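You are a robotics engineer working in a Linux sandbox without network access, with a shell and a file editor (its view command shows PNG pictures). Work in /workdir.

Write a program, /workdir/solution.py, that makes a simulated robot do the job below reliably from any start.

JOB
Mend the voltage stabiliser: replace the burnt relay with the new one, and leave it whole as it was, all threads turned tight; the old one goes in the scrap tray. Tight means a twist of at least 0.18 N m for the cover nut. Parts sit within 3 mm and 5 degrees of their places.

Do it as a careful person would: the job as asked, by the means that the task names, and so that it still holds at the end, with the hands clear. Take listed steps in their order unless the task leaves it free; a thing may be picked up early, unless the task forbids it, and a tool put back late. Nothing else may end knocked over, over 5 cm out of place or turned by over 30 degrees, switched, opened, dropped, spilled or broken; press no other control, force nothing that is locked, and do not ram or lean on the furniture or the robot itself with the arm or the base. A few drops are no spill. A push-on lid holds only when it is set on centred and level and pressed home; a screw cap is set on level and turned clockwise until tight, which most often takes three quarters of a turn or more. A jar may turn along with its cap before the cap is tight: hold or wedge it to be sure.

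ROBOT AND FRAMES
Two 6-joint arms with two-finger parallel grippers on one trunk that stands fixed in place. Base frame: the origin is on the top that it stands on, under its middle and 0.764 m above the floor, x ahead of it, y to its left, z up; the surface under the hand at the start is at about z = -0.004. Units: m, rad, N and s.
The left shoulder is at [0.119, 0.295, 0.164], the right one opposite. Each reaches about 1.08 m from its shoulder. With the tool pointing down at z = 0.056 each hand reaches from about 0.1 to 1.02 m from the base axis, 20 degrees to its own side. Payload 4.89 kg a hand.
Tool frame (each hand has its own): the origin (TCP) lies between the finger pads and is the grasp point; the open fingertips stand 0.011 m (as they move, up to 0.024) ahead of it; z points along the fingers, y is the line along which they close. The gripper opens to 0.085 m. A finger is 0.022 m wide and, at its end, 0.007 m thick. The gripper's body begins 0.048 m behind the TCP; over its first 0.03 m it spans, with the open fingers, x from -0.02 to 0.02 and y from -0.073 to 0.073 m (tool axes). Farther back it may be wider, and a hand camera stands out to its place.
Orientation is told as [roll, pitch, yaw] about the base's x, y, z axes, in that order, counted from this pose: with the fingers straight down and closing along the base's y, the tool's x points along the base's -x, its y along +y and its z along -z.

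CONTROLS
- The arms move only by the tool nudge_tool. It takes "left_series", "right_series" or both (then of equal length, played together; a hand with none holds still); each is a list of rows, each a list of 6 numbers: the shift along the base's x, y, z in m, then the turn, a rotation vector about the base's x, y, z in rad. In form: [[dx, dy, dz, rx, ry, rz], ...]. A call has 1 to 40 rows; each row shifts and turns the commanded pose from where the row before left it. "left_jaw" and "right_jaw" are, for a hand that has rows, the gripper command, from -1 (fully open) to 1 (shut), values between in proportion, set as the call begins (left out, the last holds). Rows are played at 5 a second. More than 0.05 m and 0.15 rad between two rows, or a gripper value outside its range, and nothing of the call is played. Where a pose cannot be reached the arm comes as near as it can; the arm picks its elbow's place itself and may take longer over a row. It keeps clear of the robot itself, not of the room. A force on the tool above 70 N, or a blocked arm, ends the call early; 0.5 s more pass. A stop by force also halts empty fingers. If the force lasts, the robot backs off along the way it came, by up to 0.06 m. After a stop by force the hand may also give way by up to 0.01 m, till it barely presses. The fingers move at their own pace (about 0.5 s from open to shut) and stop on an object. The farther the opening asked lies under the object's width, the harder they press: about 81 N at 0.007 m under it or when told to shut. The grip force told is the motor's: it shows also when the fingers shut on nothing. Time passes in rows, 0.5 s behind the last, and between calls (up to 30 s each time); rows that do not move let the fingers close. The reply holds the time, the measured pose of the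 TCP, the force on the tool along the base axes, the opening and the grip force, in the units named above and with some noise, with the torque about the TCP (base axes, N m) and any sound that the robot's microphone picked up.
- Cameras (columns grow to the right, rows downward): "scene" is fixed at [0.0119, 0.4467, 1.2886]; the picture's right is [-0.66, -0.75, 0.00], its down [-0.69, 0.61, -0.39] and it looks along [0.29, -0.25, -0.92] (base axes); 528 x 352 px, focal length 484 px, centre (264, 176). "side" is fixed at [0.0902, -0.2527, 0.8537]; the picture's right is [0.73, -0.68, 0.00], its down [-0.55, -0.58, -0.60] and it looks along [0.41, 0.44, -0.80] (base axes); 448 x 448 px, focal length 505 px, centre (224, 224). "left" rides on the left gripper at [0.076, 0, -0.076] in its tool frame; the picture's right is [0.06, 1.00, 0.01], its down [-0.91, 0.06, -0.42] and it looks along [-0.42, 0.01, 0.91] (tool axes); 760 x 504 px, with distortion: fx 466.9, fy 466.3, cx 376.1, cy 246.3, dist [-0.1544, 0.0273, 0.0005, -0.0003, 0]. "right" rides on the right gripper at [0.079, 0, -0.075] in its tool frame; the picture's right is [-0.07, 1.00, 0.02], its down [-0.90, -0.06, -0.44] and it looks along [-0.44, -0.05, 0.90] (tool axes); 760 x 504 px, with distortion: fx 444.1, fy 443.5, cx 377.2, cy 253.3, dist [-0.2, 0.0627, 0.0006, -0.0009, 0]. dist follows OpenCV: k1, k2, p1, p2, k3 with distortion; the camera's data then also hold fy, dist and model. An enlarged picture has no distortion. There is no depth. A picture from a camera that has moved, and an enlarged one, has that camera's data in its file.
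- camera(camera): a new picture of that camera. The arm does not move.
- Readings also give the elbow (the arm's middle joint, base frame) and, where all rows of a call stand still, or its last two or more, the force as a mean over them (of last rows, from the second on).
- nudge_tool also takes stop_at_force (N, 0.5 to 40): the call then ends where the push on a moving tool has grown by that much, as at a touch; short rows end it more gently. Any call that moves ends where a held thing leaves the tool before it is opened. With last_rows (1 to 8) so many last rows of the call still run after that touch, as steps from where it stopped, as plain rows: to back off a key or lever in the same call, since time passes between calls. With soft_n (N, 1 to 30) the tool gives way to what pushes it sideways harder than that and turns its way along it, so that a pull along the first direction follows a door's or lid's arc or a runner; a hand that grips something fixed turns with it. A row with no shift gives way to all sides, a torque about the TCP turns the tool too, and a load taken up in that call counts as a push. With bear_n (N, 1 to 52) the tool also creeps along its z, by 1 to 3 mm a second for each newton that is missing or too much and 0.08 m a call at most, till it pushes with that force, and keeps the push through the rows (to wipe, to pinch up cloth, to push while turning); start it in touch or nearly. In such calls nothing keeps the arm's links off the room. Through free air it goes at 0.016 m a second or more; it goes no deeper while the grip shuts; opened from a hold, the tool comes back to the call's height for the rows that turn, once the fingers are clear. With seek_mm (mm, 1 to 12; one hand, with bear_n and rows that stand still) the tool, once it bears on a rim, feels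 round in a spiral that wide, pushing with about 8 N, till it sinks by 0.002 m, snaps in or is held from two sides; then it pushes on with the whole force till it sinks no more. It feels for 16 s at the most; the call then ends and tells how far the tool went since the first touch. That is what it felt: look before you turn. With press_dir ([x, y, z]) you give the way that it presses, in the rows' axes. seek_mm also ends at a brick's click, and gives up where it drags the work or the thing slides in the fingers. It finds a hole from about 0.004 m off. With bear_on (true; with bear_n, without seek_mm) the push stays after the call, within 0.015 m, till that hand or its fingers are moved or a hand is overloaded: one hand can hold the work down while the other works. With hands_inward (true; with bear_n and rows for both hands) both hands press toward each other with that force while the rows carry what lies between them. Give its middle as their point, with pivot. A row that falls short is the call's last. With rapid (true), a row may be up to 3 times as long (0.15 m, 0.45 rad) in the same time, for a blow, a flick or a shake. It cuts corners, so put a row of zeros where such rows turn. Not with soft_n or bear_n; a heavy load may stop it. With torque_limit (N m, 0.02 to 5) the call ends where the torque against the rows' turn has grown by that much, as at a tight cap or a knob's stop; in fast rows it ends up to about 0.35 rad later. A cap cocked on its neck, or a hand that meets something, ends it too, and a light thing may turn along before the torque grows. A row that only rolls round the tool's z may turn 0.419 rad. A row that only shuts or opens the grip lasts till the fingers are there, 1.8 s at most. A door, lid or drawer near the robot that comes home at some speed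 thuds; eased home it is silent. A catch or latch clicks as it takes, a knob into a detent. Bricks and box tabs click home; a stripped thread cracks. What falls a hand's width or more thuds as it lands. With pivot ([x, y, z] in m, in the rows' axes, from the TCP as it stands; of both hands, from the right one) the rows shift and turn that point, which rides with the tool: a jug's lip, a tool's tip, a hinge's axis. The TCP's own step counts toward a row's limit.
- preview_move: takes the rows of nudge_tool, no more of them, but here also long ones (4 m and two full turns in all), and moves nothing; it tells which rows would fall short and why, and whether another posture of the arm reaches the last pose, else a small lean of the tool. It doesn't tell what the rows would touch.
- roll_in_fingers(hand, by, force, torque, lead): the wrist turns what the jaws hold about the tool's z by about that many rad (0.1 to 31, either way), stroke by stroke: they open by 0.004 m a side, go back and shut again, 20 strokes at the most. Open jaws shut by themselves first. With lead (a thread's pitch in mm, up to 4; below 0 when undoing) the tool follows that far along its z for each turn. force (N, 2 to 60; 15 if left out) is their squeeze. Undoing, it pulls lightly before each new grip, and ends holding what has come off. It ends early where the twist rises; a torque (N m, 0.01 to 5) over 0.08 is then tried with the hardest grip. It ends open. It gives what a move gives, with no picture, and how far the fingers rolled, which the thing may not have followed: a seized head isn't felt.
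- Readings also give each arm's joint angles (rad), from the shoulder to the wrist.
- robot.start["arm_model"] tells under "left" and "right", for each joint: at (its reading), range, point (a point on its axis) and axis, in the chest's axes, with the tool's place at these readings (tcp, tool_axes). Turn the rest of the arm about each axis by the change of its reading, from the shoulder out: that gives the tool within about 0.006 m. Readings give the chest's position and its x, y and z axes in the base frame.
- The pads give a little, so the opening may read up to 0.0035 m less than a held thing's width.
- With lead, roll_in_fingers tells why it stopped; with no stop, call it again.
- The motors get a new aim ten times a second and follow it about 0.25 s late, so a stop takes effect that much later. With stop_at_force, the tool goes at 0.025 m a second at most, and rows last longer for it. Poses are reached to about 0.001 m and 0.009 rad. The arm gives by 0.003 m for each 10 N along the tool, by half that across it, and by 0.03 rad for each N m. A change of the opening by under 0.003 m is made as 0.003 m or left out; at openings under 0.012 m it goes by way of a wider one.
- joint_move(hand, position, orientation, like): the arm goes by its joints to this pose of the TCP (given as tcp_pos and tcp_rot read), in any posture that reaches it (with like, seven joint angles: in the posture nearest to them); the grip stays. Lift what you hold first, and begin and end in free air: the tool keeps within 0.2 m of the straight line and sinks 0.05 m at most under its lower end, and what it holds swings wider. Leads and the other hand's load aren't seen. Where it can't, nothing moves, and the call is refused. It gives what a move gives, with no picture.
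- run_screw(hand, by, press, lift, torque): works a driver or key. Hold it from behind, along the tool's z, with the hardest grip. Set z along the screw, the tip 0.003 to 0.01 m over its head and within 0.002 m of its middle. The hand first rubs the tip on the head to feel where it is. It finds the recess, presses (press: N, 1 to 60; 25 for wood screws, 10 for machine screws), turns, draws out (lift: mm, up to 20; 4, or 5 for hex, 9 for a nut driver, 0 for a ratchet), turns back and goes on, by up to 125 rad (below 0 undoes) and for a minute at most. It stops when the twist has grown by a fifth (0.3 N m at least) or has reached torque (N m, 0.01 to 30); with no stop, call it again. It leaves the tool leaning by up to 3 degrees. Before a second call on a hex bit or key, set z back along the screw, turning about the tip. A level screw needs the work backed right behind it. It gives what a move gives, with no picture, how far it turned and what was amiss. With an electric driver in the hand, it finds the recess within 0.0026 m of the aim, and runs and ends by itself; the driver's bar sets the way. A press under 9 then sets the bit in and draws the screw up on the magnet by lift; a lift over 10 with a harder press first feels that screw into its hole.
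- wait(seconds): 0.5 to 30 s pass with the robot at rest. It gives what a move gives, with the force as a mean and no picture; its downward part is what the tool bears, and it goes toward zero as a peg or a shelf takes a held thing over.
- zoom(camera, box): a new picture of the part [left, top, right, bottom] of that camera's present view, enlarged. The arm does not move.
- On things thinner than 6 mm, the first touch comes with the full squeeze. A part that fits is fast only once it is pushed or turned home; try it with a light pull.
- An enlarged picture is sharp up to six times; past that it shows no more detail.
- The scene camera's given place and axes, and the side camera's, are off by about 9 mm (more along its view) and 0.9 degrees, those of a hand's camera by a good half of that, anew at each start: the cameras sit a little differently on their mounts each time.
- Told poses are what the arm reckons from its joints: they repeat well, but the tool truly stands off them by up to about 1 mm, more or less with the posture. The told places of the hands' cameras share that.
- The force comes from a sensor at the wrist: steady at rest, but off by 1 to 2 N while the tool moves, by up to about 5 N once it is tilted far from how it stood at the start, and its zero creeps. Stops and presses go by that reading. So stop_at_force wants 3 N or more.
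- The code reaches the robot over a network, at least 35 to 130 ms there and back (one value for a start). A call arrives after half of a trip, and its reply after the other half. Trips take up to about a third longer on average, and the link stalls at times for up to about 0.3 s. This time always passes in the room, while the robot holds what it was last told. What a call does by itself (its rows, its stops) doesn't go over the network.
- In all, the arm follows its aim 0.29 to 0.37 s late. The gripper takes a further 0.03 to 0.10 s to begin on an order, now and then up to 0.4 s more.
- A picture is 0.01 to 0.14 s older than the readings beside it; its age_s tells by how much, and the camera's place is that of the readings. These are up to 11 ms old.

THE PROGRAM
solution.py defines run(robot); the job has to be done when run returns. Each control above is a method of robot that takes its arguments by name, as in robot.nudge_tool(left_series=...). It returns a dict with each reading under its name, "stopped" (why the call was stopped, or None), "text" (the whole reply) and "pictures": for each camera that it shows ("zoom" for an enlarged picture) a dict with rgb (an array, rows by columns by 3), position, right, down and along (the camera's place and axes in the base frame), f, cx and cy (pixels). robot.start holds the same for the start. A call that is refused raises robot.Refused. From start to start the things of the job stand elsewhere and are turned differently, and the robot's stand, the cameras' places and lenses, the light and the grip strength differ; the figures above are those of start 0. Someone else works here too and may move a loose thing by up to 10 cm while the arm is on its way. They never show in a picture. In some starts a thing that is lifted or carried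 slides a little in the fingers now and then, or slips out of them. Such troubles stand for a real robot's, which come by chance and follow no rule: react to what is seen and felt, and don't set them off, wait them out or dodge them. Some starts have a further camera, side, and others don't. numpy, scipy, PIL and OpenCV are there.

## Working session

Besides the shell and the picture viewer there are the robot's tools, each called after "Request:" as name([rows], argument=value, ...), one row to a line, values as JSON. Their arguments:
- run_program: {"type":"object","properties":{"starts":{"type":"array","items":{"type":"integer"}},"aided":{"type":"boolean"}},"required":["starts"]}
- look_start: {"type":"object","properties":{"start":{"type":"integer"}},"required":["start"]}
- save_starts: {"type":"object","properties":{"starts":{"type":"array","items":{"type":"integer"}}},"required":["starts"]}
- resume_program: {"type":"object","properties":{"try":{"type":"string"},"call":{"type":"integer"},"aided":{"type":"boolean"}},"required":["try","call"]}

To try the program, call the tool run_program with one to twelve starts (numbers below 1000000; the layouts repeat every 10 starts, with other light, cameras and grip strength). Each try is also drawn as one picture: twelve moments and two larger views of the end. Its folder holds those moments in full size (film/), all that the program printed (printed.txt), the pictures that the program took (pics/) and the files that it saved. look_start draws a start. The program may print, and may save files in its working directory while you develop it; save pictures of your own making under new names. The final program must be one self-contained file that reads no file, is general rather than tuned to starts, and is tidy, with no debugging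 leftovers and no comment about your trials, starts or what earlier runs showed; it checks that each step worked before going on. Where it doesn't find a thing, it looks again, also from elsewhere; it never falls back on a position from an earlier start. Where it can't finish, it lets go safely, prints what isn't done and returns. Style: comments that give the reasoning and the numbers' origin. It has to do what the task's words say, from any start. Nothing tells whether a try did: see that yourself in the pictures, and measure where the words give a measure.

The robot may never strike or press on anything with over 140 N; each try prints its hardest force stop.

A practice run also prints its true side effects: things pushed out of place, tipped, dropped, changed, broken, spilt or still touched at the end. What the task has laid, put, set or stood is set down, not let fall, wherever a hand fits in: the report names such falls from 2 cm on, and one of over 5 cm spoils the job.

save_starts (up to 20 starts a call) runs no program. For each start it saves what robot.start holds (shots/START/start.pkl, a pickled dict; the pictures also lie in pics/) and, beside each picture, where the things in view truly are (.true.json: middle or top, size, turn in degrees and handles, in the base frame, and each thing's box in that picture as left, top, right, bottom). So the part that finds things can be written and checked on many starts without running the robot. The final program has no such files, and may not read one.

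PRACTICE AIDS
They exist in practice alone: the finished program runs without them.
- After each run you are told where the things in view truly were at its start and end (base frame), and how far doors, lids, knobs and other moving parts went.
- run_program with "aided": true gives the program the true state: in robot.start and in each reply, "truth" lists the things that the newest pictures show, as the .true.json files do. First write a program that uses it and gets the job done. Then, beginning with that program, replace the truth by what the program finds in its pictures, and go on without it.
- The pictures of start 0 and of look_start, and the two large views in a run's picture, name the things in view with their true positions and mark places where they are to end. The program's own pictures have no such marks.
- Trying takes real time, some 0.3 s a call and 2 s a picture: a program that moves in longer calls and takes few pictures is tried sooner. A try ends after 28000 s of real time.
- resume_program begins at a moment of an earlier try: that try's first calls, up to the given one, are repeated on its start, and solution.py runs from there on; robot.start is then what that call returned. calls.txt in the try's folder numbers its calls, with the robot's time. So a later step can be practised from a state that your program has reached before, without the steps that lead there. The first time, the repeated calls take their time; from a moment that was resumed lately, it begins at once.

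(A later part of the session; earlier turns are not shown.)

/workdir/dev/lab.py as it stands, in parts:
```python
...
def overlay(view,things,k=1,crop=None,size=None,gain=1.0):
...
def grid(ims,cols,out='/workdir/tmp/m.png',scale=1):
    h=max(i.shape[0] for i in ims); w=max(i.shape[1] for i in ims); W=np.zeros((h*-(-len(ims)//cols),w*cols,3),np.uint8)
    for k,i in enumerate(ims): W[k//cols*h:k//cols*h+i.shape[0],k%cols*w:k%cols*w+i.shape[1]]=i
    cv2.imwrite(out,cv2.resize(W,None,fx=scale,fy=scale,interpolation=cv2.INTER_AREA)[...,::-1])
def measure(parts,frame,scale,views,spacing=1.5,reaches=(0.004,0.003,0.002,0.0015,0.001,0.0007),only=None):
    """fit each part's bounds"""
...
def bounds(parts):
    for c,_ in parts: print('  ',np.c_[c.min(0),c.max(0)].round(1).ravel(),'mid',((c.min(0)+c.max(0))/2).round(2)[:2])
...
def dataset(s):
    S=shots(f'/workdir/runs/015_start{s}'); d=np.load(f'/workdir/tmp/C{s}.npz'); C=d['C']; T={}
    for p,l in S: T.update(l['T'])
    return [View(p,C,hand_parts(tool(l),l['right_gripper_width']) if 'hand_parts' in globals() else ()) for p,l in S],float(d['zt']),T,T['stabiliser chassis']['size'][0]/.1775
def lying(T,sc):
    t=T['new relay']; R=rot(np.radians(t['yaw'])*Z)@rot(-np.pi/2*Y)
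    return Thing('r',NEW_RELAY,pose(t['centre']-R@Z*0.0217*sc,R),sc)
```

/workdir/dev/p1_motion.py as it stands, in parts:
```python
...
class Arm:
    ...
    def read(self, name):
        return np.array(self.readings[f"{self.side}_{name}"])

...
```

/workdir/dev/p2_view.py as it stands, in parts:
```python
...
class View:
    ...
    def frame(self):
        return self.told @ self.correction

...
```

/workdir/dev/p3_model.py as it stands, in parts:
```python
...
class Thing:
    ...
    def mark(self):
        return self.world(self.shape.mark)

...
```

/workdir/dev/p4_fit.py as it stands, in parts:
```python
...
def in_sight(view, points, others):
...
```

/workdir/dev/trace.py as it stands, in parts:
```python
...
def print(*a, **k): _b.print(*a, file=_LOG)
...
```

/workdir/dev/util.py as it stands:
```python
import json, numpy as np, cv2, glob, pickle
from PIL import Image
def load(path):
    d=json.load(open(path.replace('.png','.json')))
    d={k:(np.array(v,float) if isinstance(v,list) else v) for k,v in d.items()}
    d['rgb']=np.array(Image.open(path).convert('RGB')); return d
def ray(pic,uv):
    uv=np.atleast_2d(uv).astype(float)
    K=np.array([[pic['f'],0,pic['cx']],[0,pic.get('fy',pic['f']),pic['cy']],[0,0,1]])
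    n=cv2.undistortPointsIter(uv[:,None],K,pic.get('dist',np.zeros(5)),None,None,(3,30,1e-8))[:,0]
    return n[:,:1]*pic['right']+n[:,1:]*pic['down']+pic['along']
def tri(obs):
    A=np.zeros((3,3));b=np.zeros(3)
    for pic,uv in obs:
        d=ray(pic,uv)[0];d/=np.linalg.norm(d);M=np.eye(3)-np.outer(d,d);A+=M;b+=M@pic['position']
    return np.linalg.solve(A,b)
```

```bash
cd /workdir && cat dev/aided2.py dev/aided3.py dev/exp4.py dev/exp6.py dev/exp7.py tmp/t3.py; ls tmp
```

```text
def V(*a): return np.array(a,float)
def project(pic, P):
    P = np.atleast_2d(P) - pic['position']
    z = P @ pic['along']; x = P @ pic['right']/z; y = P @ pic['down']/z
    if 'dist' in pic:
        k1,k2,p1,p2,k3 = pic['dist']; r2 = x*x+y*y; g = 1+k1*r2+k2*r2**2+k3*r2**3
        x, y = x*g+2*p1*x*y+p2*(r2+2*x*x), y*g+p1*(r2+2*y*y)+2*p2*x*y
    return np.c_[pic['f']*x+pic['cx'], pic.get('fy', pic['f'])*y+pic['cy']]
def run(robot):
    import pickle
    robot=_Trace(robot)
    try: job(robot)
    finally: pickle.dump(robot.log,open('log.pkl','wb'))
def job(robot):
    T=robot.truth; rd=dict(robot.start); A=Arm(robot,'right',rd); L=Arm(robot,'left',rd)
    def cam(c='right'): return A.note(robot.camera(camera=c))['pictures'][c]
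    def zoom(P,half=70):
        u=project(cam(),P)[0]
        robot.zoom(camera='right',box=[int(x) for x in (max(0,u[0]-half*1.5),max(0,u[1]-half),min(760,u[0]+half*1.5),min(504,u[1]+half))])
    def tr(*names):
        for n in names: t=T[n]; print('   TRUE',n,t['centre'],t['yaw'],t['tilt'],t['foot_top_z'])
    ch=T['stabiliser chassis']; zt=ch['foot_top_z'][0]; s=ch['size'][0]/0.178; H=zt+0.18
    def frame(n='stabiliser chassis'):
        ch=T[n]; a=np.radians(ch['yaw']); o=V(*ch['centre'][:2],ch['foot_top_z'][0])
        return a,(lambda u,v,z: o+rot(a*Z)@V(u,v,z)*s)
    def travel(g,w=None,h=None):
        h=h or H
        A.go(at_height(A.aim,max(h,A.aim[2,3])),at_height(g,max(h,g[2,3])),g,width=w)
    def retry(f,name):
        for i in range(3):
            try: return f()
            except Trouble as e:
                print('TROUBLE',e); A.go(shifted(A.aim,0.03*Z),width=0.085); cam(); cam('scene'); tr(name,'stabiliser chassis')
                robot.wait(seconds=2); cam(); cam('scene'); tr(name)
                if T[name]['tilt']>3 and name!='burnt relay': raise
    a,at=frame()
    rel=V(*T['new relay']['centre'])
    park=V(0.40,-0.28,zt) if rel[0]>0.25 else V(0.27,-0.22,zt)
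    nutspot=V(0.2,0.02,zt) if rel[0]>0.25 else V(0.2,0.15,zt)
    A.go(at_height(A.aim,0.34))
    for x,y,yw in ((0.36,-0.28,1.57),(0.36,-0.08,1.57),(0.38,0.14,1.57),(0.33,0.05,0),(0.36,-0.05,-1.3)):
        A.go(hand_pose((x,y,0.34),yw)); cam()
    # stand the relay up
    ry=np.radians(T['new relay']['yaw'])
    A.go(hand_pose(rel+0.09*Z,ry+np.pi)); cam(); A.go(hand_pose(rel+0.09*Z,ry)); cam()
    def stand():
        rel=V(*T['new relay']['centre']); ry=np.radians(T['new relay']['yaw']); d=V(np.cos(ry),np.sin(ry),0)
        g=hand_pose(rel-d*0.007+0.002*Z,ry,np.radians(35)); g=shifted(g,-g[:3,2]*0.014)
        travel(shifted(g,0.03*Z),0.055,h=zt+0.1); A.go(g,step=0.01); A.set_width(0); cam()
        c=pose(rel); ax=np.cross(Z,d)
        g2=pose(rel+(0.022*s-0.0135*s)*Z,rot((-1.0-ry)*Z)@rot(ax*np.pi/2))@inv(c)@g
        A.go(shifted(g,0.025*Z),shifted(g2,0.015*Z),shifted(g2,0.006*Z)); cam(); tr('new relay')
        A.feel(-0.015*Z); A.set_width(0.06); A.go(shifted(A.aim,0.06*Z)); cam(); tr('new relay')
        A.go(at_height(A.aim,H))
    retry(stand,'new relay')
    # nut
    travel(hand_pose(at(0,0,0.17),a+np.pi),0.085); cam(); travel(hand_pose(at(0,0.02,0.17),a+np.pi/2)); cam()
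    a,at=frame(); nut=V(*T['cover nut']['centre']); tr('cover nut')
    g=hand_pose((nut[0],nut[1],T['cover nut']['foot_top_z'][0]+0.026),a+np.pi/2)
    A.go(shifted(g,0.03*Z),g,width=0.036,step=0.02)
    def spin(to,w,pre,dz=0,**kw):
        r0=A.roll(A.aim); n=int(np.ceil(abs(to-r0)/0.41)); p=shifted(A.aim,dz*Z)
        return A.play([A.aim]*pre+[p]+[p@pose(axes=rot(Z*(to-r0)*(i+1)/n)) for i in range(n)],w,**kw)
    for k in range(6):
        spin(2.9,0.035,1); spin(-2.9,0.018,3,0.0009)
    for i in range(4):
        r=A.note(robot.roll_in_fingers(hand='right',by=-31,force=30,lead=-1.0)); A.resync()
        if r['stopped']: break
    def nut_away():
        if not A.holding:
            n=T['cover nut']; travel(hand_pose((*n['centre'][:2],n['foot_top_z'][0]+0.026),1.57),0.045); A.set_width(0)
        A.go(at_height(A.aim,zt+0.15)); cam(); tr('cover nut')
        travel(hand_pose(nutspot+0.035*Z,1.57),h=zt+0.15); cam(); tr('cover nut'); A.feel(-0.02*Z); A.set_width(0.045); A.go(at_height(A.aim,0.08)); cam(); tr('cover nut')
    retry(nut_away,'cover nut')
    def cover_up():
        a,at=frame('stabiliser cover'); travel(hand_pose(at(0,-0.006,0.165),a+np.pi),0.045); cam()
        a,at=frame('stabiliser cover'); g=hand_pose(at(0,-0.006,0.0735)+0.028*Z,a+np.pi); travel(g); A.set_width(0); cam(); tr('stabiliser cover')
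        A.go(at_height(g,zt+0.205),step=0.015); cam(); tr('stabiliser cover')
    def cover_off():
        cover_up(); travel(hand_pose(park+0.112*Z,1.57)); cam(); tr('stabiliser cover'); A.feel(-0.03*Z,5); A.set_width(0.045)
    retry(cover_off,'stabiliser cover')
    travel(hand_pose(at(0,0,0.17),a+np.pi/2),0.085); cam(); travel(hand_pose(at(0.02,0,0.15),a+np.pi)); cam(); a,at=frame(); tr('burnt relay','stabiliser chassis')
    old=V(*T['burnt relay']['centre']); g=hand_pose(old+0.006*Z,a+np.pi,np.radians(32)); g=shifted(g,-g[:3,2]*0.012); g_old=g
    travel(shifted(g,-g[:3,2]*0.05),0.048,h=zt+0.13); A.go(g,step=0.015)
    home=L.aim; gl=hand_pose(at(0.004,-0.018,0.018)+0.024*Z,a)
    try:
        L.reaches(at_height(gl,0.2),gl)
        L.go(at_height(gl,0.25),width=0); L.go(shifted(gl,0.06*Z),step=0.03); L.feel(-0.05*Z,6,0.005); L.feel(-0.02*Z,5); print(gl[:3,3])
    except Trouble as e: print('LEFT',e); return
    L.play([L.aim]*5,bear_n=48,bear_on=True); cam('scene'); cam('left')
    A.set_width(0)
    for i in range(14):
        r=A.play([shifted(A.aim,0.0015*Z)]*3); print('      L',r['left_force'],r['left_tcp_pos'])
        if 'pop' in r['text']: break
    cam(); tr('burnt relay','stabiliser chassis')
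    L.go(at_height(gl,0.25)); L.go(hand_pose((0.45,0.55,0.32),0))
    def scrap():
        if not A.holding: return
        A.go(at_height(A.aim,zt+0.15)); cam(); tr('burnt relay')
        tray=V(*T['scrap']['top'])
        for yw in (2.3,3.0,1.6,3.5):
            g=hand_pose(tray+0.048*Z,yw,np.radians(32))
            if A.reaches(at_height(g,zt+0.15),g): break
        travel(g,h=zt+0.15); cam(); tr('burnt relay'); A.feel(-0.03*Z); A.set_width(0.05); A.go(at_height(A.aim,H)); cam(); tr('burnt relay')
    retry(scrap,'burnt relay')
    travel(hand_pose(at(0.03,-0.015,0.13),a+np.pi/2),0.085); zoom(at(0.044,-0.015,0.025)); travel(hand_pose(at(0.03,-0.015,0.13),a+np.pi),h=0.1); zoom(at(0.044,-0.015,0.025))
    def insert():
        n=T['new relay']; yw=(np.radians(n['yaw'])+0.3)%np.pi-0.3
        travel(hand_pose(V(*n['centre'])+0.1*Z,yw),0.06); cam(); n=T['new relay']; tr('new relay'); yw=(np.radians(n['yaw'])+0.3)%np.pi-0.3
        g=hand_pose(V(*n['centre'])+0.02*Z,yw); travel(g,h=zt+0.1); A.set_width(0); cam()
        a,at=frame(); g=hand_pose(at(0.0437,-0.015,0.044)+0.02*Z,a+np.pi)
        travel(shifted(g,0.02*Z),h=zt+0.16); cam(); tr('new relay'); print('home z',g[2,3], old)
        A.feel(-0.025*Z,6); cam(); tr('new relay')
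        for i in range(14):
            r=A.play([shifted(A.aim,-0.0015*Z)]*3)
            if r['right_force'][2]>45: break
        cam(); tr('new relay')
        for i in range(14):
            r=A.play([shifted(A.aim,0.002*Z)]*3)
            if r['right_force'][2]<-4: break
        A.set_width(0.05); A.go(at_height(A.aim,H)); cam(); tr('new relay','stabiliser chassis')
    retry(insert,'new relay')
    def cover_on():
        cover_up(); a,at=frame(); g=hand_pose(at(0,-0.006,0.08)+0.028*Z,a+np.pi)
        A.go(at_height(g,zt+0.205)); cam(); tr('stabiliser cover'); print('home z',g[2,3])
        A.go(shifted(g,0.025*Z),step=0.015); cam(); tr('stabiliser cover'); A.feel(-0.035*Z,8); cam(); tr('stabiliser cover')
        if A.pose[2,3]>g[2,3]+0.002:
            A.play([A.aim]*3,bear_n=10,seek_mm=4); cam(); tr('stabiliser cover')
        A.set_width(0.04); A.go(at_height(A.aim,H)); cam(); tr('stabiliser cover')
    retry(cover_on,'stabiliser cover')
    def nut_on():
        n=T['cover nut']; travel(hand_pose(V(*n['centre'])+0.08*Z,1.57),0.045); zoom(n['centre']); n=T['cover nut']; tr('cover nut')
        travel(hand_pose((*n['centre'][:2],n['foot_top_z'][0]+0.027),1.57),0.045,h=0.06); A.set_width(0); cam()
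        a,at=frame(); g=hand_pose(at(0,0.0405,0.092)+0.027*Z,a+np.pi/2); travel(shifted(g,0.01*Z),h=zt+0.15); cam(); tr('cover nut'); print('stud z',g[2,3])
        A.feel(-0.025*Z); cam(); tr('cover nut')
        A.play([A.aim]*3,bear_n=8,seek_mm=3); cam(); tr('cover nut')
        for i in range(6):
            r=A.note(robot.roll_in_fingers(hand='right',by=31,force=20,lead=1.0,torque=0.25)); A.resync(); cam(); tr('cover nut')
            if r['stopped']: break
    retry(nut_on,'cover nut')
    A.go(at_height(A.aim,H),width=0.05); cam(); tr('cover nut','stabiliser cover','stabiliser chassis')
def V(*a): return np.array(a,float)
def project(pic, P):
    P = np.atleast_2d(P) - pic['position']
    z = P @ pic['along']; x = P @ pic['right']/z; y = P @ pic['down']/z
    if 'dist' in pic:
        k1,k2,p1,p2,k3 = pic['dist']; r2 = x*x+y*y; g = 1+k1*r2+k2*r2**2+k3*r2**3
        x, y = x*g+2*p1*x*y+p2*(r2+2*x*x), y*g+p1*(r2+2*y*y)+2*p2*x*y
    return np.c_[pic['f']*x+pic['cx'], pic.get('fy', pic['f'])*y+pic['cy']]
def run(robot):
    import pickle
    robot=_Trace(robot)
    try: job(robot)
    finally: pickle.dump(robot.log,open('log.pkl','wb'))
def job(robot):
    T=robot.truth; rd=dict(robot.start); A=Arm(robot,'right',rd); L=Arm(robot,'left',rd)
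    def cam(c='right'): return A.note(robot.camera(camera=c))['pictures'][c]
    def zoom(P,half=70):
        u=project(cam(),P)[0]
        robot.zoom(camera='right',box=[int(x) for x in (max(0,u[0]-half*1.5),max(0,u[1]-half),min(760,u[0]+half*1.5),min(504,u[1]+half))])
    def tr(*names):
        for n in names: t=T[n]; print('   TRUE',n,t['centre'],t['yaw'],t['tilt'],t['foot_top_z'])
    cam('scene')
    ch=T['stabiliser chassis']; zt=ch['foot_top_z'][0]; s=ch['size'][0]/0.178; H=zt+0.18
    def frame(n='stabiliser chassis'):
        ch=T[n]; a=np.radians(ch['yaw']); o=V(*ch['centre'][:2],ch['foot_top_z'][0])
        return a,(lambda u,v,z: o+rot(a*Z)@V(u,v,z)*s)
    def travel(g,w=None,h=None,A=A):
        h=h or H
        A.go(at_height(A.aim,max(h,A.aim[2,3])),at_height(g,max(h,g[2,3])),g,width=w)
    def retry(f,name):
        for i in range(3):
            try: return f()
            except Trouble as e:
                print('TROUBLE',e); A.go(shifted(A.aim,0.03*Z),width=0.085); cam(); cam('scene'); tr(name,'stabiliser chassis')
                robot.wait(seconds=2); cam(); cam('scene'); tr(name)
                if T[name]['tilt']>3 and name!='burnt relay': raise
    a,at=frame()
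    old=V(*T['burnt relay']['centre'])
    # presser
    ln=np.radians(30)
    gp=hand_pose(at(0.079,-0.015,0.020),a+np.pi,ln); gp=shifted(gp,-gp[:3,2]*tip_length(0.05)-gp[:3,0]*0.011)
    travel(shifted(gp,-gp[:3,2]*0.07),0.05,h=zt+0.14); A.go(shifted(gp,0.008*Z),step=0.015); A.feel(-0.02*Z,5); print('planned',gp[:3,3]); cam()
    t=gp[:3,2]; give=-(0.00015*Z+0.00015*t[2]*t); touch=A.aim
    A.play(A.between(A.aim,shifted(A.aim,30*give),0.002)+[shifted(A.aim,30*give)]*2)
    home=L.aim
    gl=hand_pose(old+0.009*Z,a,np.radians(22)); gl=shifted(gl,-gl[:3,2]*0.012)
    L.reaches(at_height(gl,0.25),gl)
    L.go(shifted(gl,-gl[:3,2]*0.16),width=0.046); L.go(shifted(gl,-gl[:3,2]*0.05)); L.go(gl,step=0.01); cam('left'); cam('scene'); L.set_width(0)
    for i in range(16):
        r=L.play([shifted(L.aim,0.0015*Z)]*3); print('      R',r['right_force'],r['right_tcp_pos'])
        if 'pop' in r['text']: break
    cam('left'); tr('burnt relay','stabiliser chassis')
    L.go(shifted(L.aim,0.015*Z),shifted(L.aim,0.015*Z-gl[:3,2]*0.08))
    A.go(touch,step=0.003); A.go(shifted(touch,-t*0.08)); 
    tray=V(*T['scrap']['top'])
    b=heading(tray-L.base)
    for lean in (22,):
      for yw in (0,0.5,-0.5,1,-1,1.5,-1.5):
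        g=hand_pose(tray+0.047*Z,b+np.pi+yw,np.radians(lean))
        if L.reaches(at_height(g,zt+0.15),g): break
    travel(g,h=zt+0.15,A=L); cam('left'); tr('burnt relay'); L.feel(-0.03*Z); L.set_width(0.05); L.go(at_height(L.aim,H)); cam('left'); tr('burnt relay')
    L.go(at_height(L.aim,0.25),hand_pose((0.45,0.55,0.32),0))
    travel(hand_pose(at(0.03,-0.015,0.13),a+np.pi/2),0.085); zoom(at(0.044,-0.015,0.025)); travel(hand_pose(at(0.03,-0.015,0.13),a+np.pi),h=0.1); zoom(at(0.044,-0.015,0.025))
    def insert():
        n=T['new relay']; yw=(np.radians(n['yaw'])+0.3)%np.pi-0.3
        travel(hand_pose(V(*n['centre'])+0.1*Z,yw),0.06); cam(); n=T['new relay']; tr('new relay'); yw=(np.radians(n['yaw'])+0.3)%np.pi-0.3
        g=hand_pose(V(*n['centre'])+0.02*Z,yw); travel(g,h=zt+0.1); A.set_width(0); cam()
        a,at=frame(); g=hand_pose(at(0.0437,-0.015,0.044)+0.02*Z,a+np.pi)
        travel(shifted(g,0.02*Z),h=zt+0.16); cam(); tr('new relay'); print('home z',g[2,3], old)
        A.feel(-0.025*Z,4); cam(); tr('new relay')
        for i in range(18):
            r=A.play([shifted(A.aim,-0.0015*Z)]*3)
            if r['right_force'][2]>45: break
        cam(); tr('new relay')
        for i in range(14):
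            r=A.play([shifted(A.aim,0.003*Z)]*3)
            if r['right_force'][2]<-4: break
        A.set_width(0.05); A.go(at_height(A.aim,H)); cam(); tr('new relay','stabiliser chassis')
    retry(insert,'new relay')
    def cover_on():
        a,at=frame('stabiliser cover'); travel(hand_pose(at(0,-0.006,0.165),a+np.pi),0.045); cam()
        a,at=frame('stabiliser cover'); g=hand_pose(at(0,-0.006,0.0735)+0.028*Z,a+np.pi); travel(g); A.set_width(0); cam(); tr('stabiliser cover')
        A.go(at_height(g,zt+0.205),step=0.015); cam(); tr('stabiliser cover')
        a,at=frame(); g=hand_pose(at(0,-0.006,0.08)+0.028*Z,a+np.pi)
        A.go(at_height(g,zt+0.205)); cam(); tr('stabiliser cover'); print('home z',g[2,3])
        A.go(shifted(g,0.025*Z),step=0.015); cam(); tr('stabiliser cover'); A.feel(-0.035*Z,8); cam(); tr('stabiliser cover')
        if A.pose[2,3]>g[2,3]+0.002:
            A.play([A.aim]*3,bear_n=10,seek_mm=4); cam(); tr('stabiliser cover')
        A.set_width(0.04); A.resync(); A.go(at_height(A.aim,H)); cam(); tr('stabiliser cover')
    retry(cover_on,'stabiliser cover')
    def nut_on():
        n=T['cover nut']; travel(hand_pose(V(*n['centre'])+0.08*Z,1.57),0.045); zoom(n['centre']); n=T['cover nut']; tr('cover nut')
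        travel(hand_pose((*n['centre'][:2],n['foot_top_z'][0]+0.027),1.57),0.045,h=0.06); A.set_width(0); cam()
        a,at=frame(); g=hand_pose(at(0,0.0405,0.092)+0.027*Z,a+np.pi/2); travel(shifted(g,0.01*Z),h=zt+0.15); cam(); tr('cover nut'); print('stud z',g[2,3])
        A.feel(-0.025*Z); cam(); tr('cover nut')
        for i in range(6):
            r=A.note(robot.roll_in_fingers(hand='right',by=31,force=20,lead=1.0,torque=0.25)); A.resync(); cam(); tr('cover nut')
            if r['stopped']: break
    retry(nut_on,'cover nut')
    A.go(at_height(A.aim,H),width=0.05); cam(); tr('cover nut','stabiliser cover','stabiliser chassis')
    def probe(name,g,offs,up,down,f=4):
        for o in offs:
            gg=pose(g[:3,3]+rot(a*Z)@V(o[0],o[1],0)/1000,rot(np.radians(o[2])*Z)@g[:3,:3])
            A.go(shifted(gg,up*Z),step=0.01); A.feel(-(up+down)*Z,f)
            e=rot(-a*Z)@(A.pose[:3,3]-g[:3,3])*1000
            print('RES',name,o,e.round(1),np.degrees(turn_between(g,A.pose)).round(1),(rot(-a*Z)@A.read('force')).round(1))
            if len(o)>3:
                r=A.play([A.aim]*3,bear_n=o[3],seek_mm=4); e=rot(-a*Z)@(A.pose[:3,3]-g[:3,3])*1000
                print('RES seek',e.round(1),A.read('force'),r['clock'],r['stopped'],[l for l in r['text'].split('\n') if not l.startswith(('left_','right_','chest','clock'))])
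                A.play([A.aim]*3); print('RES after',(rot(-a*Z)@(A.pose[:3,3]-g[:3,3])*1000).round(1),A.read('force'))
                A.play([shifted(A.aim,0.02*Z)]*3); print('RES +20',(rot(-a*Z)@(A.pose[:3,3]-g[:3,3])*1000).round(1),A.read('force')); A.resync()
            A.go(at_height(A.aim,g[2,3]+up),step=0.01)
    def insert():
        n=T['new relay']; yw=(np.radians(n['yaw'])+0.3)%np.pi-0.3+np.pi
        travel(hand_pose(V(*n['centre'])+0.1*Z,yw),0.06); cam(); n=T['new relay']; tr('new relay')
        g=hand_pose(V(*n['centre'])+0.02*Z,yw); travel(g,h=zt+0.1); A.set_width(0); cam()
        a,at=frame(); g=hand_pose(at(0.0437,-0.015,0.044)+0.02*Z,a+np.pi)
        travel(shifted(g,0.02*Z),h=zt+0.16); zoom(g[:3,3]-0.02*Z,110); tr('new relay')
        probe('relay',g,[(0,0,0),(1,0,0),(2,0,0),(3,0,0),(-1,0,0),(-2,0,0),(-3,0,0),(0,1,0),(0,2,0),(0,3,0),(0,-1,0),(0,-2,0),(0,-3,0),(0,0,3),(0,0,6),(0,0,10),(2.5,2,0,8)],0.016,-0.004)
        A.go(shifted(g,0.016*Z)); A.feel(-0.025*Z,4)
        A.play(A.between(A.aim,shifted(g,-0.008*Z),0.001)+[shifted(g,-0.008*Z)]*2); cam(); tr('new relay')
        A.play(A.between(A.aim,shifted(g,0.002*Z),0.002)+[shifted(g,0.002*Z)]*2)
        A.set_width(0.05); A.go(at_height(A.aim,H)); cam(); tr('new relay','stabiliser chassis')
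    retry(insert,'new relay')
    def cover_on():
        a,at=frame('stabiliser cover'); travel(hand_pose(at(0,-0.006,0.165),a+np.pi),0.045); cam()
        a,at=frame('stabiliser cover'); g=hand_pose(at(0,-0.006,0.0735)+0.028*Z,a+np.pi); travel(g); A.set_width(0); cam(); tr('stabiliser cover')
        A.go(at_height(g,zt+0.205),step=0.015)
        a,at=frame(); g=hand_pose(at(0,-0.006,0.08)+0.028*Z,a+np.pi)
        A.go(at_height(g,zt+0.205)); A.go(shifted(g,0.025*Z),step=0.015); cam(); tr('stabiliser cover')
        probe('cover',g,[(0,0,0),(1,0,0),(2,0,0),(3,0,0),(-1,0,0),(-2,0,0),(-3,0,0),(0,1,0),(0,2,0),(0,3,0),(0,-1,0),(0,-2,0),(0,-3,0),(0,0,1),(0,0,2),(0,0,3),(0,0,-1),(0,0,-2),(2.5,2,0,8)],0.022,0.002,5)
        A.go(shifted(g,0.022*Z)); A.feel(-0.035*Z,8)
        A.set_width(0.04); A.resync(); A.go(at_height(A.aim,H)); cam(); tr('stabiliser cover','stabiliser chassis')
    retry(cover_on,'stabiliser cover')
    def nut_on():
        n=T['cover nut']; travel(hand_pose(V(*n['centre'])+0.08*Z,1.57),0.045); cam(); n=T['cover nut']; tr('cover nut')
        travel(hand_pose((*n['centre'][:2],n['foot_top_z'][0]+0.027),1.57),0.045,h=0.06); A.set_width(0); cam()
        a,at=frame(); g=hand_pose(at(0,0.0405,0.092)+0.027*Z,a+np.pi/2); travel(shifted(g,0.01*Z),h=zt+0.15); zoom(g[:3,3]-0.02*Z,110); tr('cover nut')
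        probe('nut',g,[(3,0,0),(2,0,0),(1,0,0),(-3,0,0),(-2,0,0),(-1,0,0),(0,3,0),(0,2,0),(0,1,0),(0,-3,0),(0,-2,0),(0,-1,0),(2.5,2,0,8),(0,0,0)],0.006,0.009)
    retry(nut_on,'cover nut')
    pic=robot.start['pictures']['right']; mount=inv(A.pose)@pose(pic['position'],np.column_stack([pic['right'],pic['down'],pic['along']]))
    def looking(P,yaw,d,lean=0):
        g=hand_pose((0,0,0),yaw,lean); c=g@mount
        return shifted(g,P-c[:3,3]-d*(c[:3,2]-0.12*c[:3,1]))
    A.go(at_height(A.aim,0.38)); L.go(at_height(L.aim,0.36),hand_pose((0.45,0.58,0.36),0)); cam('left')
    for y in np.linspace(0.2,-0.34,7):
        A.go(hand_pose((0.42,y,0.38),np.pi/2)); cam()
    cam('scene')
    P=V(0.30,-0.25,zt)
    for yaw,d,lean in ((np.pi/2,0.26,-0.3),(3.0,0.2,0.1),(1.9,0.18,0.15),(0.4,0.18,-0.35),(-0.5,0.22,0.1),(-1.5,0.19,-0.1)):
        A.go(looking(P,yaw,d,lean)); cam()
    A.go(hand_pose(P+0.06*Z,0),width=0); A.go(hand_pose(P+0.034*Z,0)); A.feel(-0.02*Z); print('RES',A.pose[2,3]-zt); A.go(at_height(A.aim,0.2),width=0.085)
    rel=V(*T['new relay']['centre'])
    for yaw in (0.3,2.0):
        A.go(looking(rel,yaw,0.25)); cam()
    for yaw in (a+np.pi,a+np.pi/2,a):
        A.go(looking(at(0,0,0.08),yaw,0.24)); cam()
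    pic=cam(); mount=inv(A.pose)@pose(pic['position'],np.column_stack([pic['right'],pic['down'],pic['along']]))
    def looking(P,yaw,d,lean=0):
        g=hand_pose((0,0,0),yaw,lean); c=g@mount
        return shifted(g,P-c[:3,3]-d*(c[:3,2]-0.12*c[:3,1]))
    A.go(at_height(A.aim,0.2))
    P=V(0.36,-0.08,zt)
    for yaw,d,lean in ((np.pi/2,0.28,-0.3),(3.0,0.24,0.1),(1.9,0.26,0.15),(0.4,0.22,-0.35),(-0.5,0.26,0.1),(-1.5,0.22,-0.1)):
        A.go(looking(P,yaw,d,lean)); cam()
    c=V(*T['stabiliser cover']['centre'])+0.03*Z
    for yaw,lean in ((-1.2,0.2),(0.5,0.1),(2.2,0.0),(3.0,0.25)):
        A.go(looking(c,yaw,0.22,lean)); zoom(c,150)
    for n,d,hf in (('new relay',0.2,70),('cover nut',0.2,50)):
      c=V(*T[n]['centre'])
      for yaw,lean in ((3.0,0.3),(1.6,0.2),(-1.2,0.0)):
        A.go(looking(c,yaw,d,lean)); zoom(c,hf)
    A.go(at_height(A.aim,0.2)); c=at(0,0,0.04)
    for yaw,lean in ((-1.2,0.1),(0.5,0.1),(1.8,0.2),(2.8,0.2)):
        A.go(looking(c,yaw,0.24,lean)); zoom(c,150)
exec(open('/workdir/dev/lab.py').read())
AREA=((0.12,-0.45),(0.65,0.55))
for s in range(10,20):
    S=shots(f'runs/015_start{s}'); C=np.eye(4); W=[View(p,C) for p,l in S]
    g,m,n=calibrate(list(itertools.combinations(W[7:13],2)),0); zt=g[6]; np.savez(f'tmp/C{s}.npz',C=C,zt=zt)
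    T={}
    for p,l in S: T.update(l['T'])
    t0=time.time(); c,q=search(Thing('c',COVER),W[:7],AREA,zt+0.0064,GROWING); t1=time.time(); tr=T['stabiliser cover']
    c2,q2=fit(c,W[15:],GROWING)
    print(s,'cover',perr(c,tr),'%.1f q%.2f'%(yawerr(heading(c.frame[:,0]),tr['yaw']),q),perr(c2,tr),'s %.3f/%.3f q%.2f %.1fs'%(c2.scale,T['stabiliser chassis']['size'][0]/.178,q2,t1-t0),end=' | ')
    t0=time.time(); t,q=rough_search(Thing('t',TRAY),W[:7],AREA,zt,True,[c])[0]; print('tray',perr(t,T['scrap tray']).round(),'q%.2f %.1fs'%(q,time.time()-t0))
    for V,fr in ((W[:7],SLIDING),(W[13:15],SLIDING),(W[13:15],FREE)):
        t0=time.time(); ar=AREA if len(V)==7 else (r.mark[:2]-0.12,r.mark[:2]+0.12); r,q=search(Thing('r',NEW_RELAY,None,c2.scale),V,ar,zt,fr,[c]); print('     relay',perr(r,T['new relay']).round(1),'%.1f z%.2f q%.2f %.1fs'%(yawerr(heading(-r.frame[:,2]),T['new relay']['yaw']),abs(r.frame[2,0]),q,time.time()-t0),end='')
    print()
C10.npz
C11.npz
C12.npz
C13.npz
C14.npz
C15.npz
C16.npz
C17.npz
C18.npz
C19.npz
C3.npy
a.png
b.png
lay.png
m.png
scene0.png
scene1.png
t1.py
t2.py
t3.py
t4.py
```

View /workdir/start0/pics/000_scene.png

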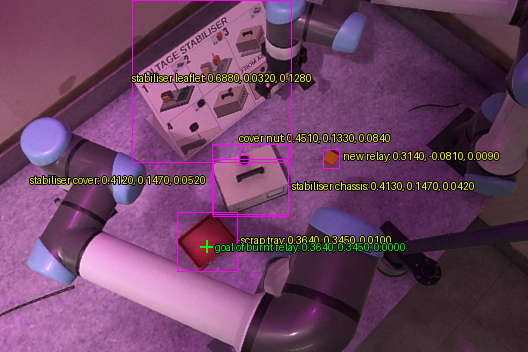

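View /workdir/start0/pics/000_right.png

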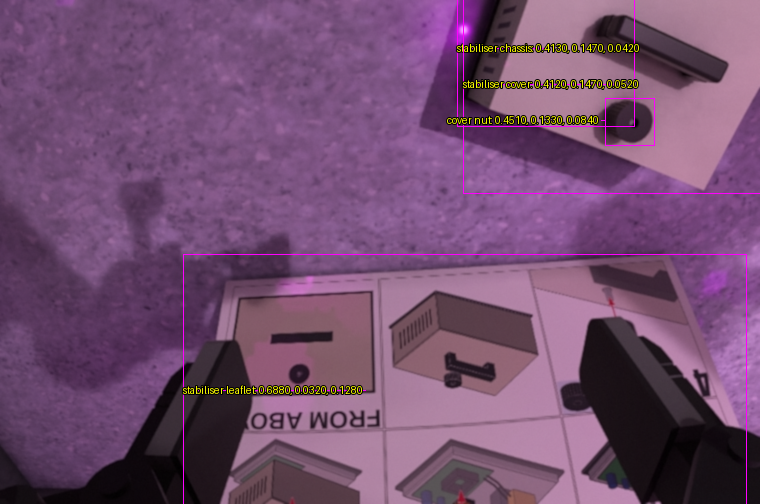

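```bash
cd /workdir && cat > tmp/t5.py <<'E'
exec(open('/workdir/dev/lab.py').read())
ims=[]
for s in range(10,20):
    W,zt,T,sc=dataset(s); r=lying(T,sc)
    c=[v for v in W[:7] if in_sight(v,r.mark[None,None],[]).all()]
    for v in [c[0],c[len(c)//2],W[13],W[14]]:
        ims.append(overlay(v,[],3,r,160))
grid(ims,8)
E
python tmp/t5.py
```

```text
(no output)
```

View /workdir/tmp/m.png

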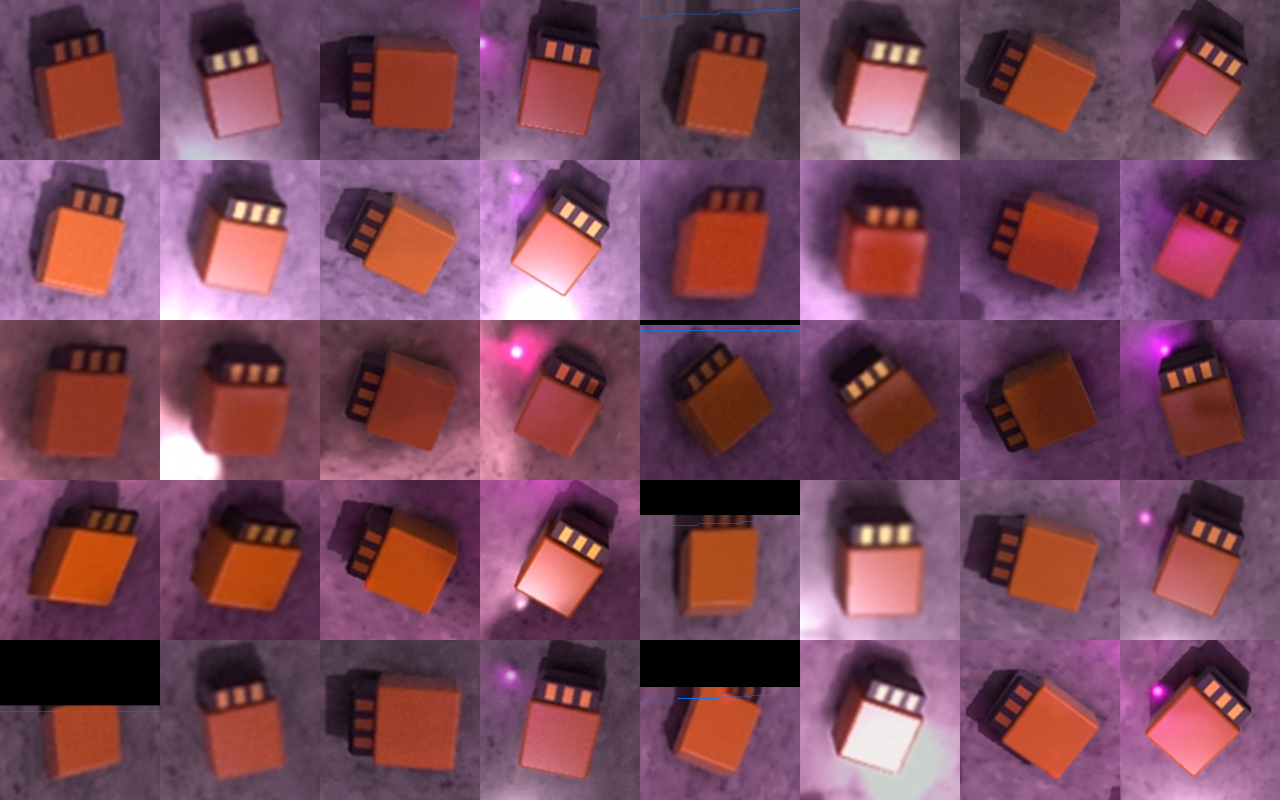

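```bash
cd /workdir && ls runs/008_start4 && cat runs/008_start4/printed.txt | tail -5; grep -h -B3 -A6 "TROUBLE" runs/00[6-9]*/trace.txt | cut -c1-210 | head -70
cat > tmp/t6.py <<'E'
exec(open('/workdir/dev/lab.py').read())
BRIGHT=(1.2,0.6,0)
for s in (10,12,14,16,17,18,19):
    W,zt,T,sc=dataset(s); r=lying(T,sc); r,q=fit(r,W[13:15],SLIDING)
    sg=np.sign(r.frame[2,0])
    parts=[(box((-13.3, 13.3), (-16.3, 16.3), (11.5, 43.4), 1.5), WARM),(box((-10.2, 10.2), (-13.2, 13.2), (0, 11.5)), DARK)]+[(box(sorted((sg*10.2,sg*10.5)),(y-2,y+2),(2,9.5)),BRIGHT) for y in (-7.5,0,7.5)]
    print(s,q); bounds(measure(parts,r.frame,sc,W[13:15],spacing=1,reaches=(0.0015,0.001,0.001,0.0007),only=[2,3,4])[2:])
E
python tmp/t6.py
```

```text
calls.txt
film
film.png
log.pkl
pics
printed.txt
solution.py
    L.go(at_height(gl,0.25)); L.go(hand_pose((0.45,0.55,0.32),0))
    ~~~~^^^^^^^^^^^^^^^^^^^^
  File "solution.py", line 185, in go
    raise Trouble(reply["stopped"])
<run_path>.Trouble: stopped in row 4 (left hand): the force on the tool passed its limit at 110 N (the readings are from after the stop) (hand on the other arm); the commanded pose is now the measured one
10 0.49290997
   [11.1 11.1 -9.9 -5.8  2.7  9.8] mid [11.1  -7.83]
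   [11.  11.  -2.2  1.9  2.6  9.8] mid [11.   -0.14]
   [11.  11.1  5.4  9.6  2.6  9.7] mid [11.08  7.53]
12 0.57925725
   [ 10.6  10.7 -10.   -5.8   2.7   9.9] mid [10.67 -7.9 ]
   [10.7 10.9 -2.2  1.9  2.6  9.8] mid [10.79 -0.15]
   [10.8 10.8  5.5  9.6  2.5  9.8] mid [10.82  7.56]
14 0.52129656
   [ 11.3  11.4 -10.   -5.8   2.8   9.5] mid [11.37 -7.9 ]
   [11.3 11.3 -2.3  1.9  2.7  9.8] mid [11.3 -0.2]
   [11.4 11.4  5.4  9.6  2.6  9.8] mid [11.4   7.49]
16 0.5524448
   [ 11.6  11.7 -10.1  -6.    2.7  10. ] mid [11.63 -8.07]
   [11.5 11.6 -2.4  1.7  2.6  9.9] mid [11.59 -0.38]
   [11.6 11.6  5.2  9.3  2.4  9.8] mid [11.62  7.29]
17 0.54952055
   [11.  11.1 -9.9 -5.7  2.5  9.8] mid [11.05 -7.8 ]
   [11.1 11.2 -2.2  2.   2.4  9.8] mid [11.14 -0.07]
   [11.1 11.2  5.5  9.7  2.4  9.7] mid [11.15  7.63]
18 0.556541
   [10.5 10.6 -9.8 -5.6  2.7  9.7] mid [10.54 -7.71]
   [10.3 10.4 -2.1  2.1  2.7  9.6] mid [10.35  0.01]
   [10.5 10.6  5.6  9.8  2.7  9.9] mid [10.55  7.68]
19 0.46368653
   [10.5 10.6 -9.9 -5.8  2.1  9.4] mid [10.55 -7.85]
   [10.4 10.5 -2.2  2.   2.5  9.2] mid [10.48 -0.1 ]
   [10.6 10.7  5.5  9.7  2.6  9.2] mid [10.68  7.6 ]
```

```bash
cd /workdir && grep -l "TROUBLE" runs/*/printed.txt runs/*/trace.txt; for f in $(grep -l "TROUBLE" runs/*/printed.txt runs/*/trace.txt); do echo == $f; grep -B3 -A4 "TROUBLE" $f | cut -c1-260 | head -18; done; cat runs/008_start4/printed.txt | grep -B4 "other arm" | cut -c1-200 | head -8; grep -h preview runs/*/trace.txt runs/*/printed.txt | cut -d' ' -f3- | sort | uniq -c | sort -rn | head -8 | cut -c1-300
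```

```text
runs/008_start0/printed.txt
runs/008_start1/printed.txt
runs/008_start2/printed.txt
runs/008_start7/printed.txt
runs/008_start8/printed.txt
runs/008_start9/printed.txt
== runs/008_start0/printed.txt
#14 t28 nudge r [0.3141, -0.0796, 0.0994] [0.0, -0.001, -1.309] F [0.0, 0.2, 0.2] T [-0.02, -0.02, 0.03] w 0.0853 0.0  
#16 t31 nudge r [0.3992, -0.0369, 0.0551] [0.007, -0.597, -1.276] F [0.8, -2.2, 5.6] T [0.76, 0.22, 0.0] w 0.0551 0.1 {'right_jaw': -0.294} 
#17 t32 nudge r [0.4006, -0.0327, 0.038] [0.028, -0.475, -1.269] F [-0.1, -8.8, 37.5] T [4.5, 1.33, 0.3] w 0.0551 0.1  
TROUBLE the right hand fell short of its goal
#18 t34 nudge r [0.399, -0.0376, 0.0549] [0.005, -0.595, -1.277] F [1.4, -2.0, 4.0] T [0.61, 0.19, -0.13] w 0.0853 0.2 {'right_jaw': -1.0} 
   TRUE new relay [0.403, -0.053, 0.009] -73.0 90 [-0.004, 0.023]
   TRUE stabiliser chassis [0.413, 0.147, 0.042] -110.0 0 [-0.004, 0.088]
#21 t36 wait r [0.399, -0.0376, 0.0549] [0.005, -0.595, -1.277] F [1.5, -2.0, 4.2] T [0.62, 0.22, -0.15] w 0.0853 0.0 {'seconds': 2} 
== runs/008_start1/printed.txt
#14 t27 nudge r [0.3204, -0.0707, 0.094] [-0.007, -0.002, -1.833] F [0.4, 0.6, 0.2] T [-0.08, 0.05, 0.0] w 0.0851 0.0  
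#16 t29 nudge r [0.3246, -0.0557, 0.0496] [0.0, -0.593, -1.834] F [-0.7, 1.7, 3.5] T [0.32, -0.28, 0.14] w 0.0553 0.1 {'right_jaw': -0.294} 
#17 t31 nudge r [0.3272, -0.0514, 0.0316] [0.009, -0.464, -1.832] F [-4.5, -4.5, 37.3] T [4.27, -1.32, 0.2] w 0.0553 0.1  
TROUBLE the right hand fell short of its goal
#18 t32 nudge r [0.3243, -0.056, 0.0492] [-0.003, -0.59, -1.833] F [-1.9, 0.1, 2.8] T [0.29, -0.3, 0.12] w 0.0851 0.0 {'right_jaw': -1.0} 
   TRUE new relay [0.321, -0.072, 0.004] -105.0 90 [-0.009, 0.018]
   TRUE stabiliser chassis [0.401, 0.114, 0.036] -83.0 0 [-0.009, 0.082]
#21 t35 wait r [0.3243, -0.056, 0.0492] [-0.003, -0.59, -1.833] F [-2.2, 0.3, 2.7] T [0.25, -0.34, 0.15] w 0.0851 0.1 {'seconds': 2} 
== runs/008_start2/printed.txt
#14 t27 nudge r [0.3102, -0.0859, 0.1005] [-0.002, 0.002, -1.816] F [0.3, 0.1, 0.3] T [-0.01, 0.05, 0.01] w 0.0853 0.1  
#16 t30 nudge r [0.3139, -0.071, 0.0556] [0.002, -0.587, -1.818] F [0.5, -3.1, 8.8] T [1.16, -0.19, -0.03] w 0.0551 0.1 {'right_jaw': -0.294} 
#17 t32 nudge r [0.3161, -0.0672, 0.0379] [0.012, -0.457, -1.815] F [-1.9, -9.9, 41.3] T [4.98, -1.08, 0.08] w 0.0551 0.1  
TROUBLE the right hand fell short of its goal
#18 t33 nudge r [0.3136, -0.0714, 0.0555] [-0.002, -0.585, -1.819] F [-0.2, -5.0, 8.2] T [1.09, -0.24, -0.08] w 0.0853 0.1 {'right_jaw': -1.0} 
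   TRUE new relay [0.309, -0.086, 0.01] -104.0 90 [-0.004, 0.024]
   TRUE stabiliser chassis [0.423, 0.108, 0.043] -108.0 0 [-0.004, 0.09]
#21 t36 wait r [0.3136, -0.0714, 0.0555] [-0.002, -0.585, -1.819] F [-0.2, -5.0, 8.0] T [1.1, -0.22, -0.07] w 0.0853 0.0 {'seconds': 2} 
== runs/008_start7/printed.txt
#56 t141 nudge r [0.4229, 0.0799, 0.106] [0.0, -0.003, 1.485] F [-0.1, -0.3, 1.6] T [-0.07, 0.01, 0.01] w 0.0127 49.6 {'right_jaw': 1.0} 
   TRUE stabiliser cover [0.428, 0.08, 0.054] -95.0 0 [0.007, 0.102]
#58 t143 nudge r [0.4235, 0.0802, 0.1897] [0.002, -0.003, 1.484] F [0.1, -0.2, 0.4] T [0.03, 0.03, -0.02] w 0.0 39.8  stopped in row 7 (right hand): the held thing left the tool; the commanded pose is now the measured one
TROUBLE it slipped out of the fingers
#59 t144 nudge r [0.4233, 0.08, 0.2196] [0.0, -0.005, 1.484] F [0.4, -0.1, -0.4] T [0.01, 0.05, -0.02] w 0.0853 0.0 {'right_jaw': -1.0} 
   TRUE stabiliser cover [0.429, 0.08, 0.054] -94.0 0 [0.007, 0.102]
   TRUE stabiliser chassis [0.428, 0.08, 0.044] -95.0 0 [0.0, 0.089]
#62 t147 wait r [0.4233, 0.08, 0.2196] [0.0, -0.005, 1.484] F [0.5, 0.0, -0.3] T [-0.01, 0.07, -0.01] w 0.0853 0.0 {'seconds': 2} 
== runs/008_start8/printed.txt
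#45 t151 nudge r [0.4822, 0.0604, 0.1497] [0.003, 0.003, -3.086] F [-0.1, 0.4, 0.1] T [-0.05, -0.02, 0.0] w 0.024 90.8  
   TRUE cover nut [0.482, 0.06, 0.131] 47.0 0 [0.123, 0.139]
#47 t155 nudge r [0.1992, 0.0201, 0.0461] [0.003, 0.005, 1.572] F [0.4, 0.8, 0.6] T [-0.1, 0.06, 0.02] w 0.0 73.4  heard: thud | stopped in row 18 (right hand): the held thing left the tool; the commanded pose is now the measured one
TROUBLE it slipped out of the fingers
#48 t157 nudge r [0.1991, 0.02, 0.076] [0.003, 0.007, 1.572] F [0.2, 0.3, 0.5] T [-0.04, 0.04, -0.01] w 0.0852 0.2 {'right_jaw': -1.0} 
   TRUE cover nut [0.198, 0.019, 0.007] -46.0 0 [-0.001, 0.015]
   TRUE stabiliser chassis [0.45, 0.084, 0.044] -127.0 0 [-0.001, 0.089]
#51 t160 wait r [0.1992, 0.02, 0.076] [0.003, 0.007, 1.572] F [0.4, 0.0, 0.6] T [0.02, 0.07, -0.02] w 0.0852 0.1 {'seconds': 2} 
--
#69 t181 nudge r [0.4453, 0.0888, 0.2044] [-0.002, 0.0, 0.92] F [0.4, -0.2, -1.7] T [0.05, 0.06, 0.01] w 0.0133 91.1  
   TRUE stabiliser cover [0.45, 0.085, 0.153] -127.0 0 [0.104, 0.201]
#71 t184 nudge r [0.4009, -0.2692, 0.1792] [0.0, -0.004, 1.559] F [0.6, 0.0, 0.1] T [0.0, 0.1, 0.01] w 0.0 72.9  heard: thud | stopped in row 11 (right hand): the held thing left the tool; the commanded pose is now the measured one
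TROUBLE it slipped out of the fingers
#72 t185 nudge r [0.401, -0.269, 0.2095] [-0.002, -0.002, 1.559] F [0.5, 0.1, 0.2] T [-0.01, 0.05, -0.01] w 0.0852 0.1 {'right_jaw': -1.0} 
   TRUE stabiliser cover [0.422, -0.223, 0.047] -99.0 0 [-0.001, 0.095]
   TRUE stabiliser chassis [0.45, 0.084, 0.044] -127.0 0 [-0.001, 0.089]
#75 t188 wait r [0.401, -0.269, 0.2094] [-0.002, -0.002, 1.559] F [0.2, 0.1, 0.3] T [0.0, 0.03, -0.01] w 0.0852 0.1 {'seconds': 2} 
--
== runs/008_start9/printed.txt
#14 t25 nudge r [0.3357, -0.0399, 0.0931] [-0.004, 0.0, -1.871] F [0.0, -0.1, -0.1] T [0.04, 0.01, 0.03] w 0.0852 0.1  
#16 t28 nudge r [0.3412, -0.0237, 0.0506] [0.003, -0.582, -1.873] F [-0.8, 0.4, 8.4] T [0.9, -0.39, 0.15] w 0.0552 0.1 {'right_jaw': -0.294} 
#17 t29 nudge r [0.3434, -0.02, 0.0327] [0.01, -0.459, -1.872] F [-3.5, -6.4, 39.2] T [4.53, -1.46, 0.08] w 0.0552 0.1  
TROUBLE the right hand fell short of its goal
#18 t31 nudge r [0.3408, -0.0239, 0.0504] [0.0, -0.579, -1.867] F [-1.5, -0.7, 7.6] T [0.86, -0.41, 0.16] w 0.0852 0.1 {'right_jaw': -1.0} 
   TRUE new relay [0.335, -0.039, 0.005] -107.0 90 [-0.009, 0.019]
   TRUE stabiliser chassis [0.39, 0.149, 0.039] -80.0 0 [-0.009, 0.086]
#21 t33 wait r [0.3408, -0.0239, 0.0504] [0.0, -0.579, -1.869] F [-1.5, -0.5, 7.5] T [0.82, -0.39, 0.14] w 0.0852 0.0 {'seconds': 2} 
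#69 t192 nudge r [0.2874, 0.1762, 0.0591] [0.004, -0.555, 1.133] F [-1.8, 0.7, 1.0] T [-0.18, -0.21, -0.15] w 0.048 0.2  
#70 preview every row is in reach
#71 t196 nudge l [0.3035, 0.2198, 0.2495] [0.0, -0.004, -2.011] F [-0.3, 0.8, 0.4] T [-0.11, -0.03, 0.0] w 0.0 34.2 {'left_jaw': 1.0} 
#72 t198 nudge l [0.3042, 0.2195, 0.0998] [0.002, 0.001, -2.009] F [-0.9, 0.1, 0.7] T [-0.01, -0.12, 0.02] w 0.0 34.2  
#73 t200 nudge l [0.304, 0.2202, 0.0819] [0.0, -0.007, -2.009] F [-0.6, 1.7, 0.0] T [-0.17, -0.09, -0.01] w 0.0 33.5 {'stop_at_force': 6} stopped in row 6 (left hand): the force on the tool changed by
#74 t202 nudge l [0.304, 0.2196, 0.0788] [0.0, -0.007, -2.009] F [0.0, 1.6, 0.2] T [-0.16, -0.03, 0.01] w 0.0 34.5 {'stop_at_force': 5} stopped in row 4 (left hand): the force on the tool changed by a
--
#85 t216 nudge r [0.2867, 0.174, 0.0663] [0.007, -0.56, 1.131] F [-1.6, 0.6, 1.2] T [-0.13, -0.15, -0.1] w 0.0335 61.2  heard: pop
      9 every row is in reach
```

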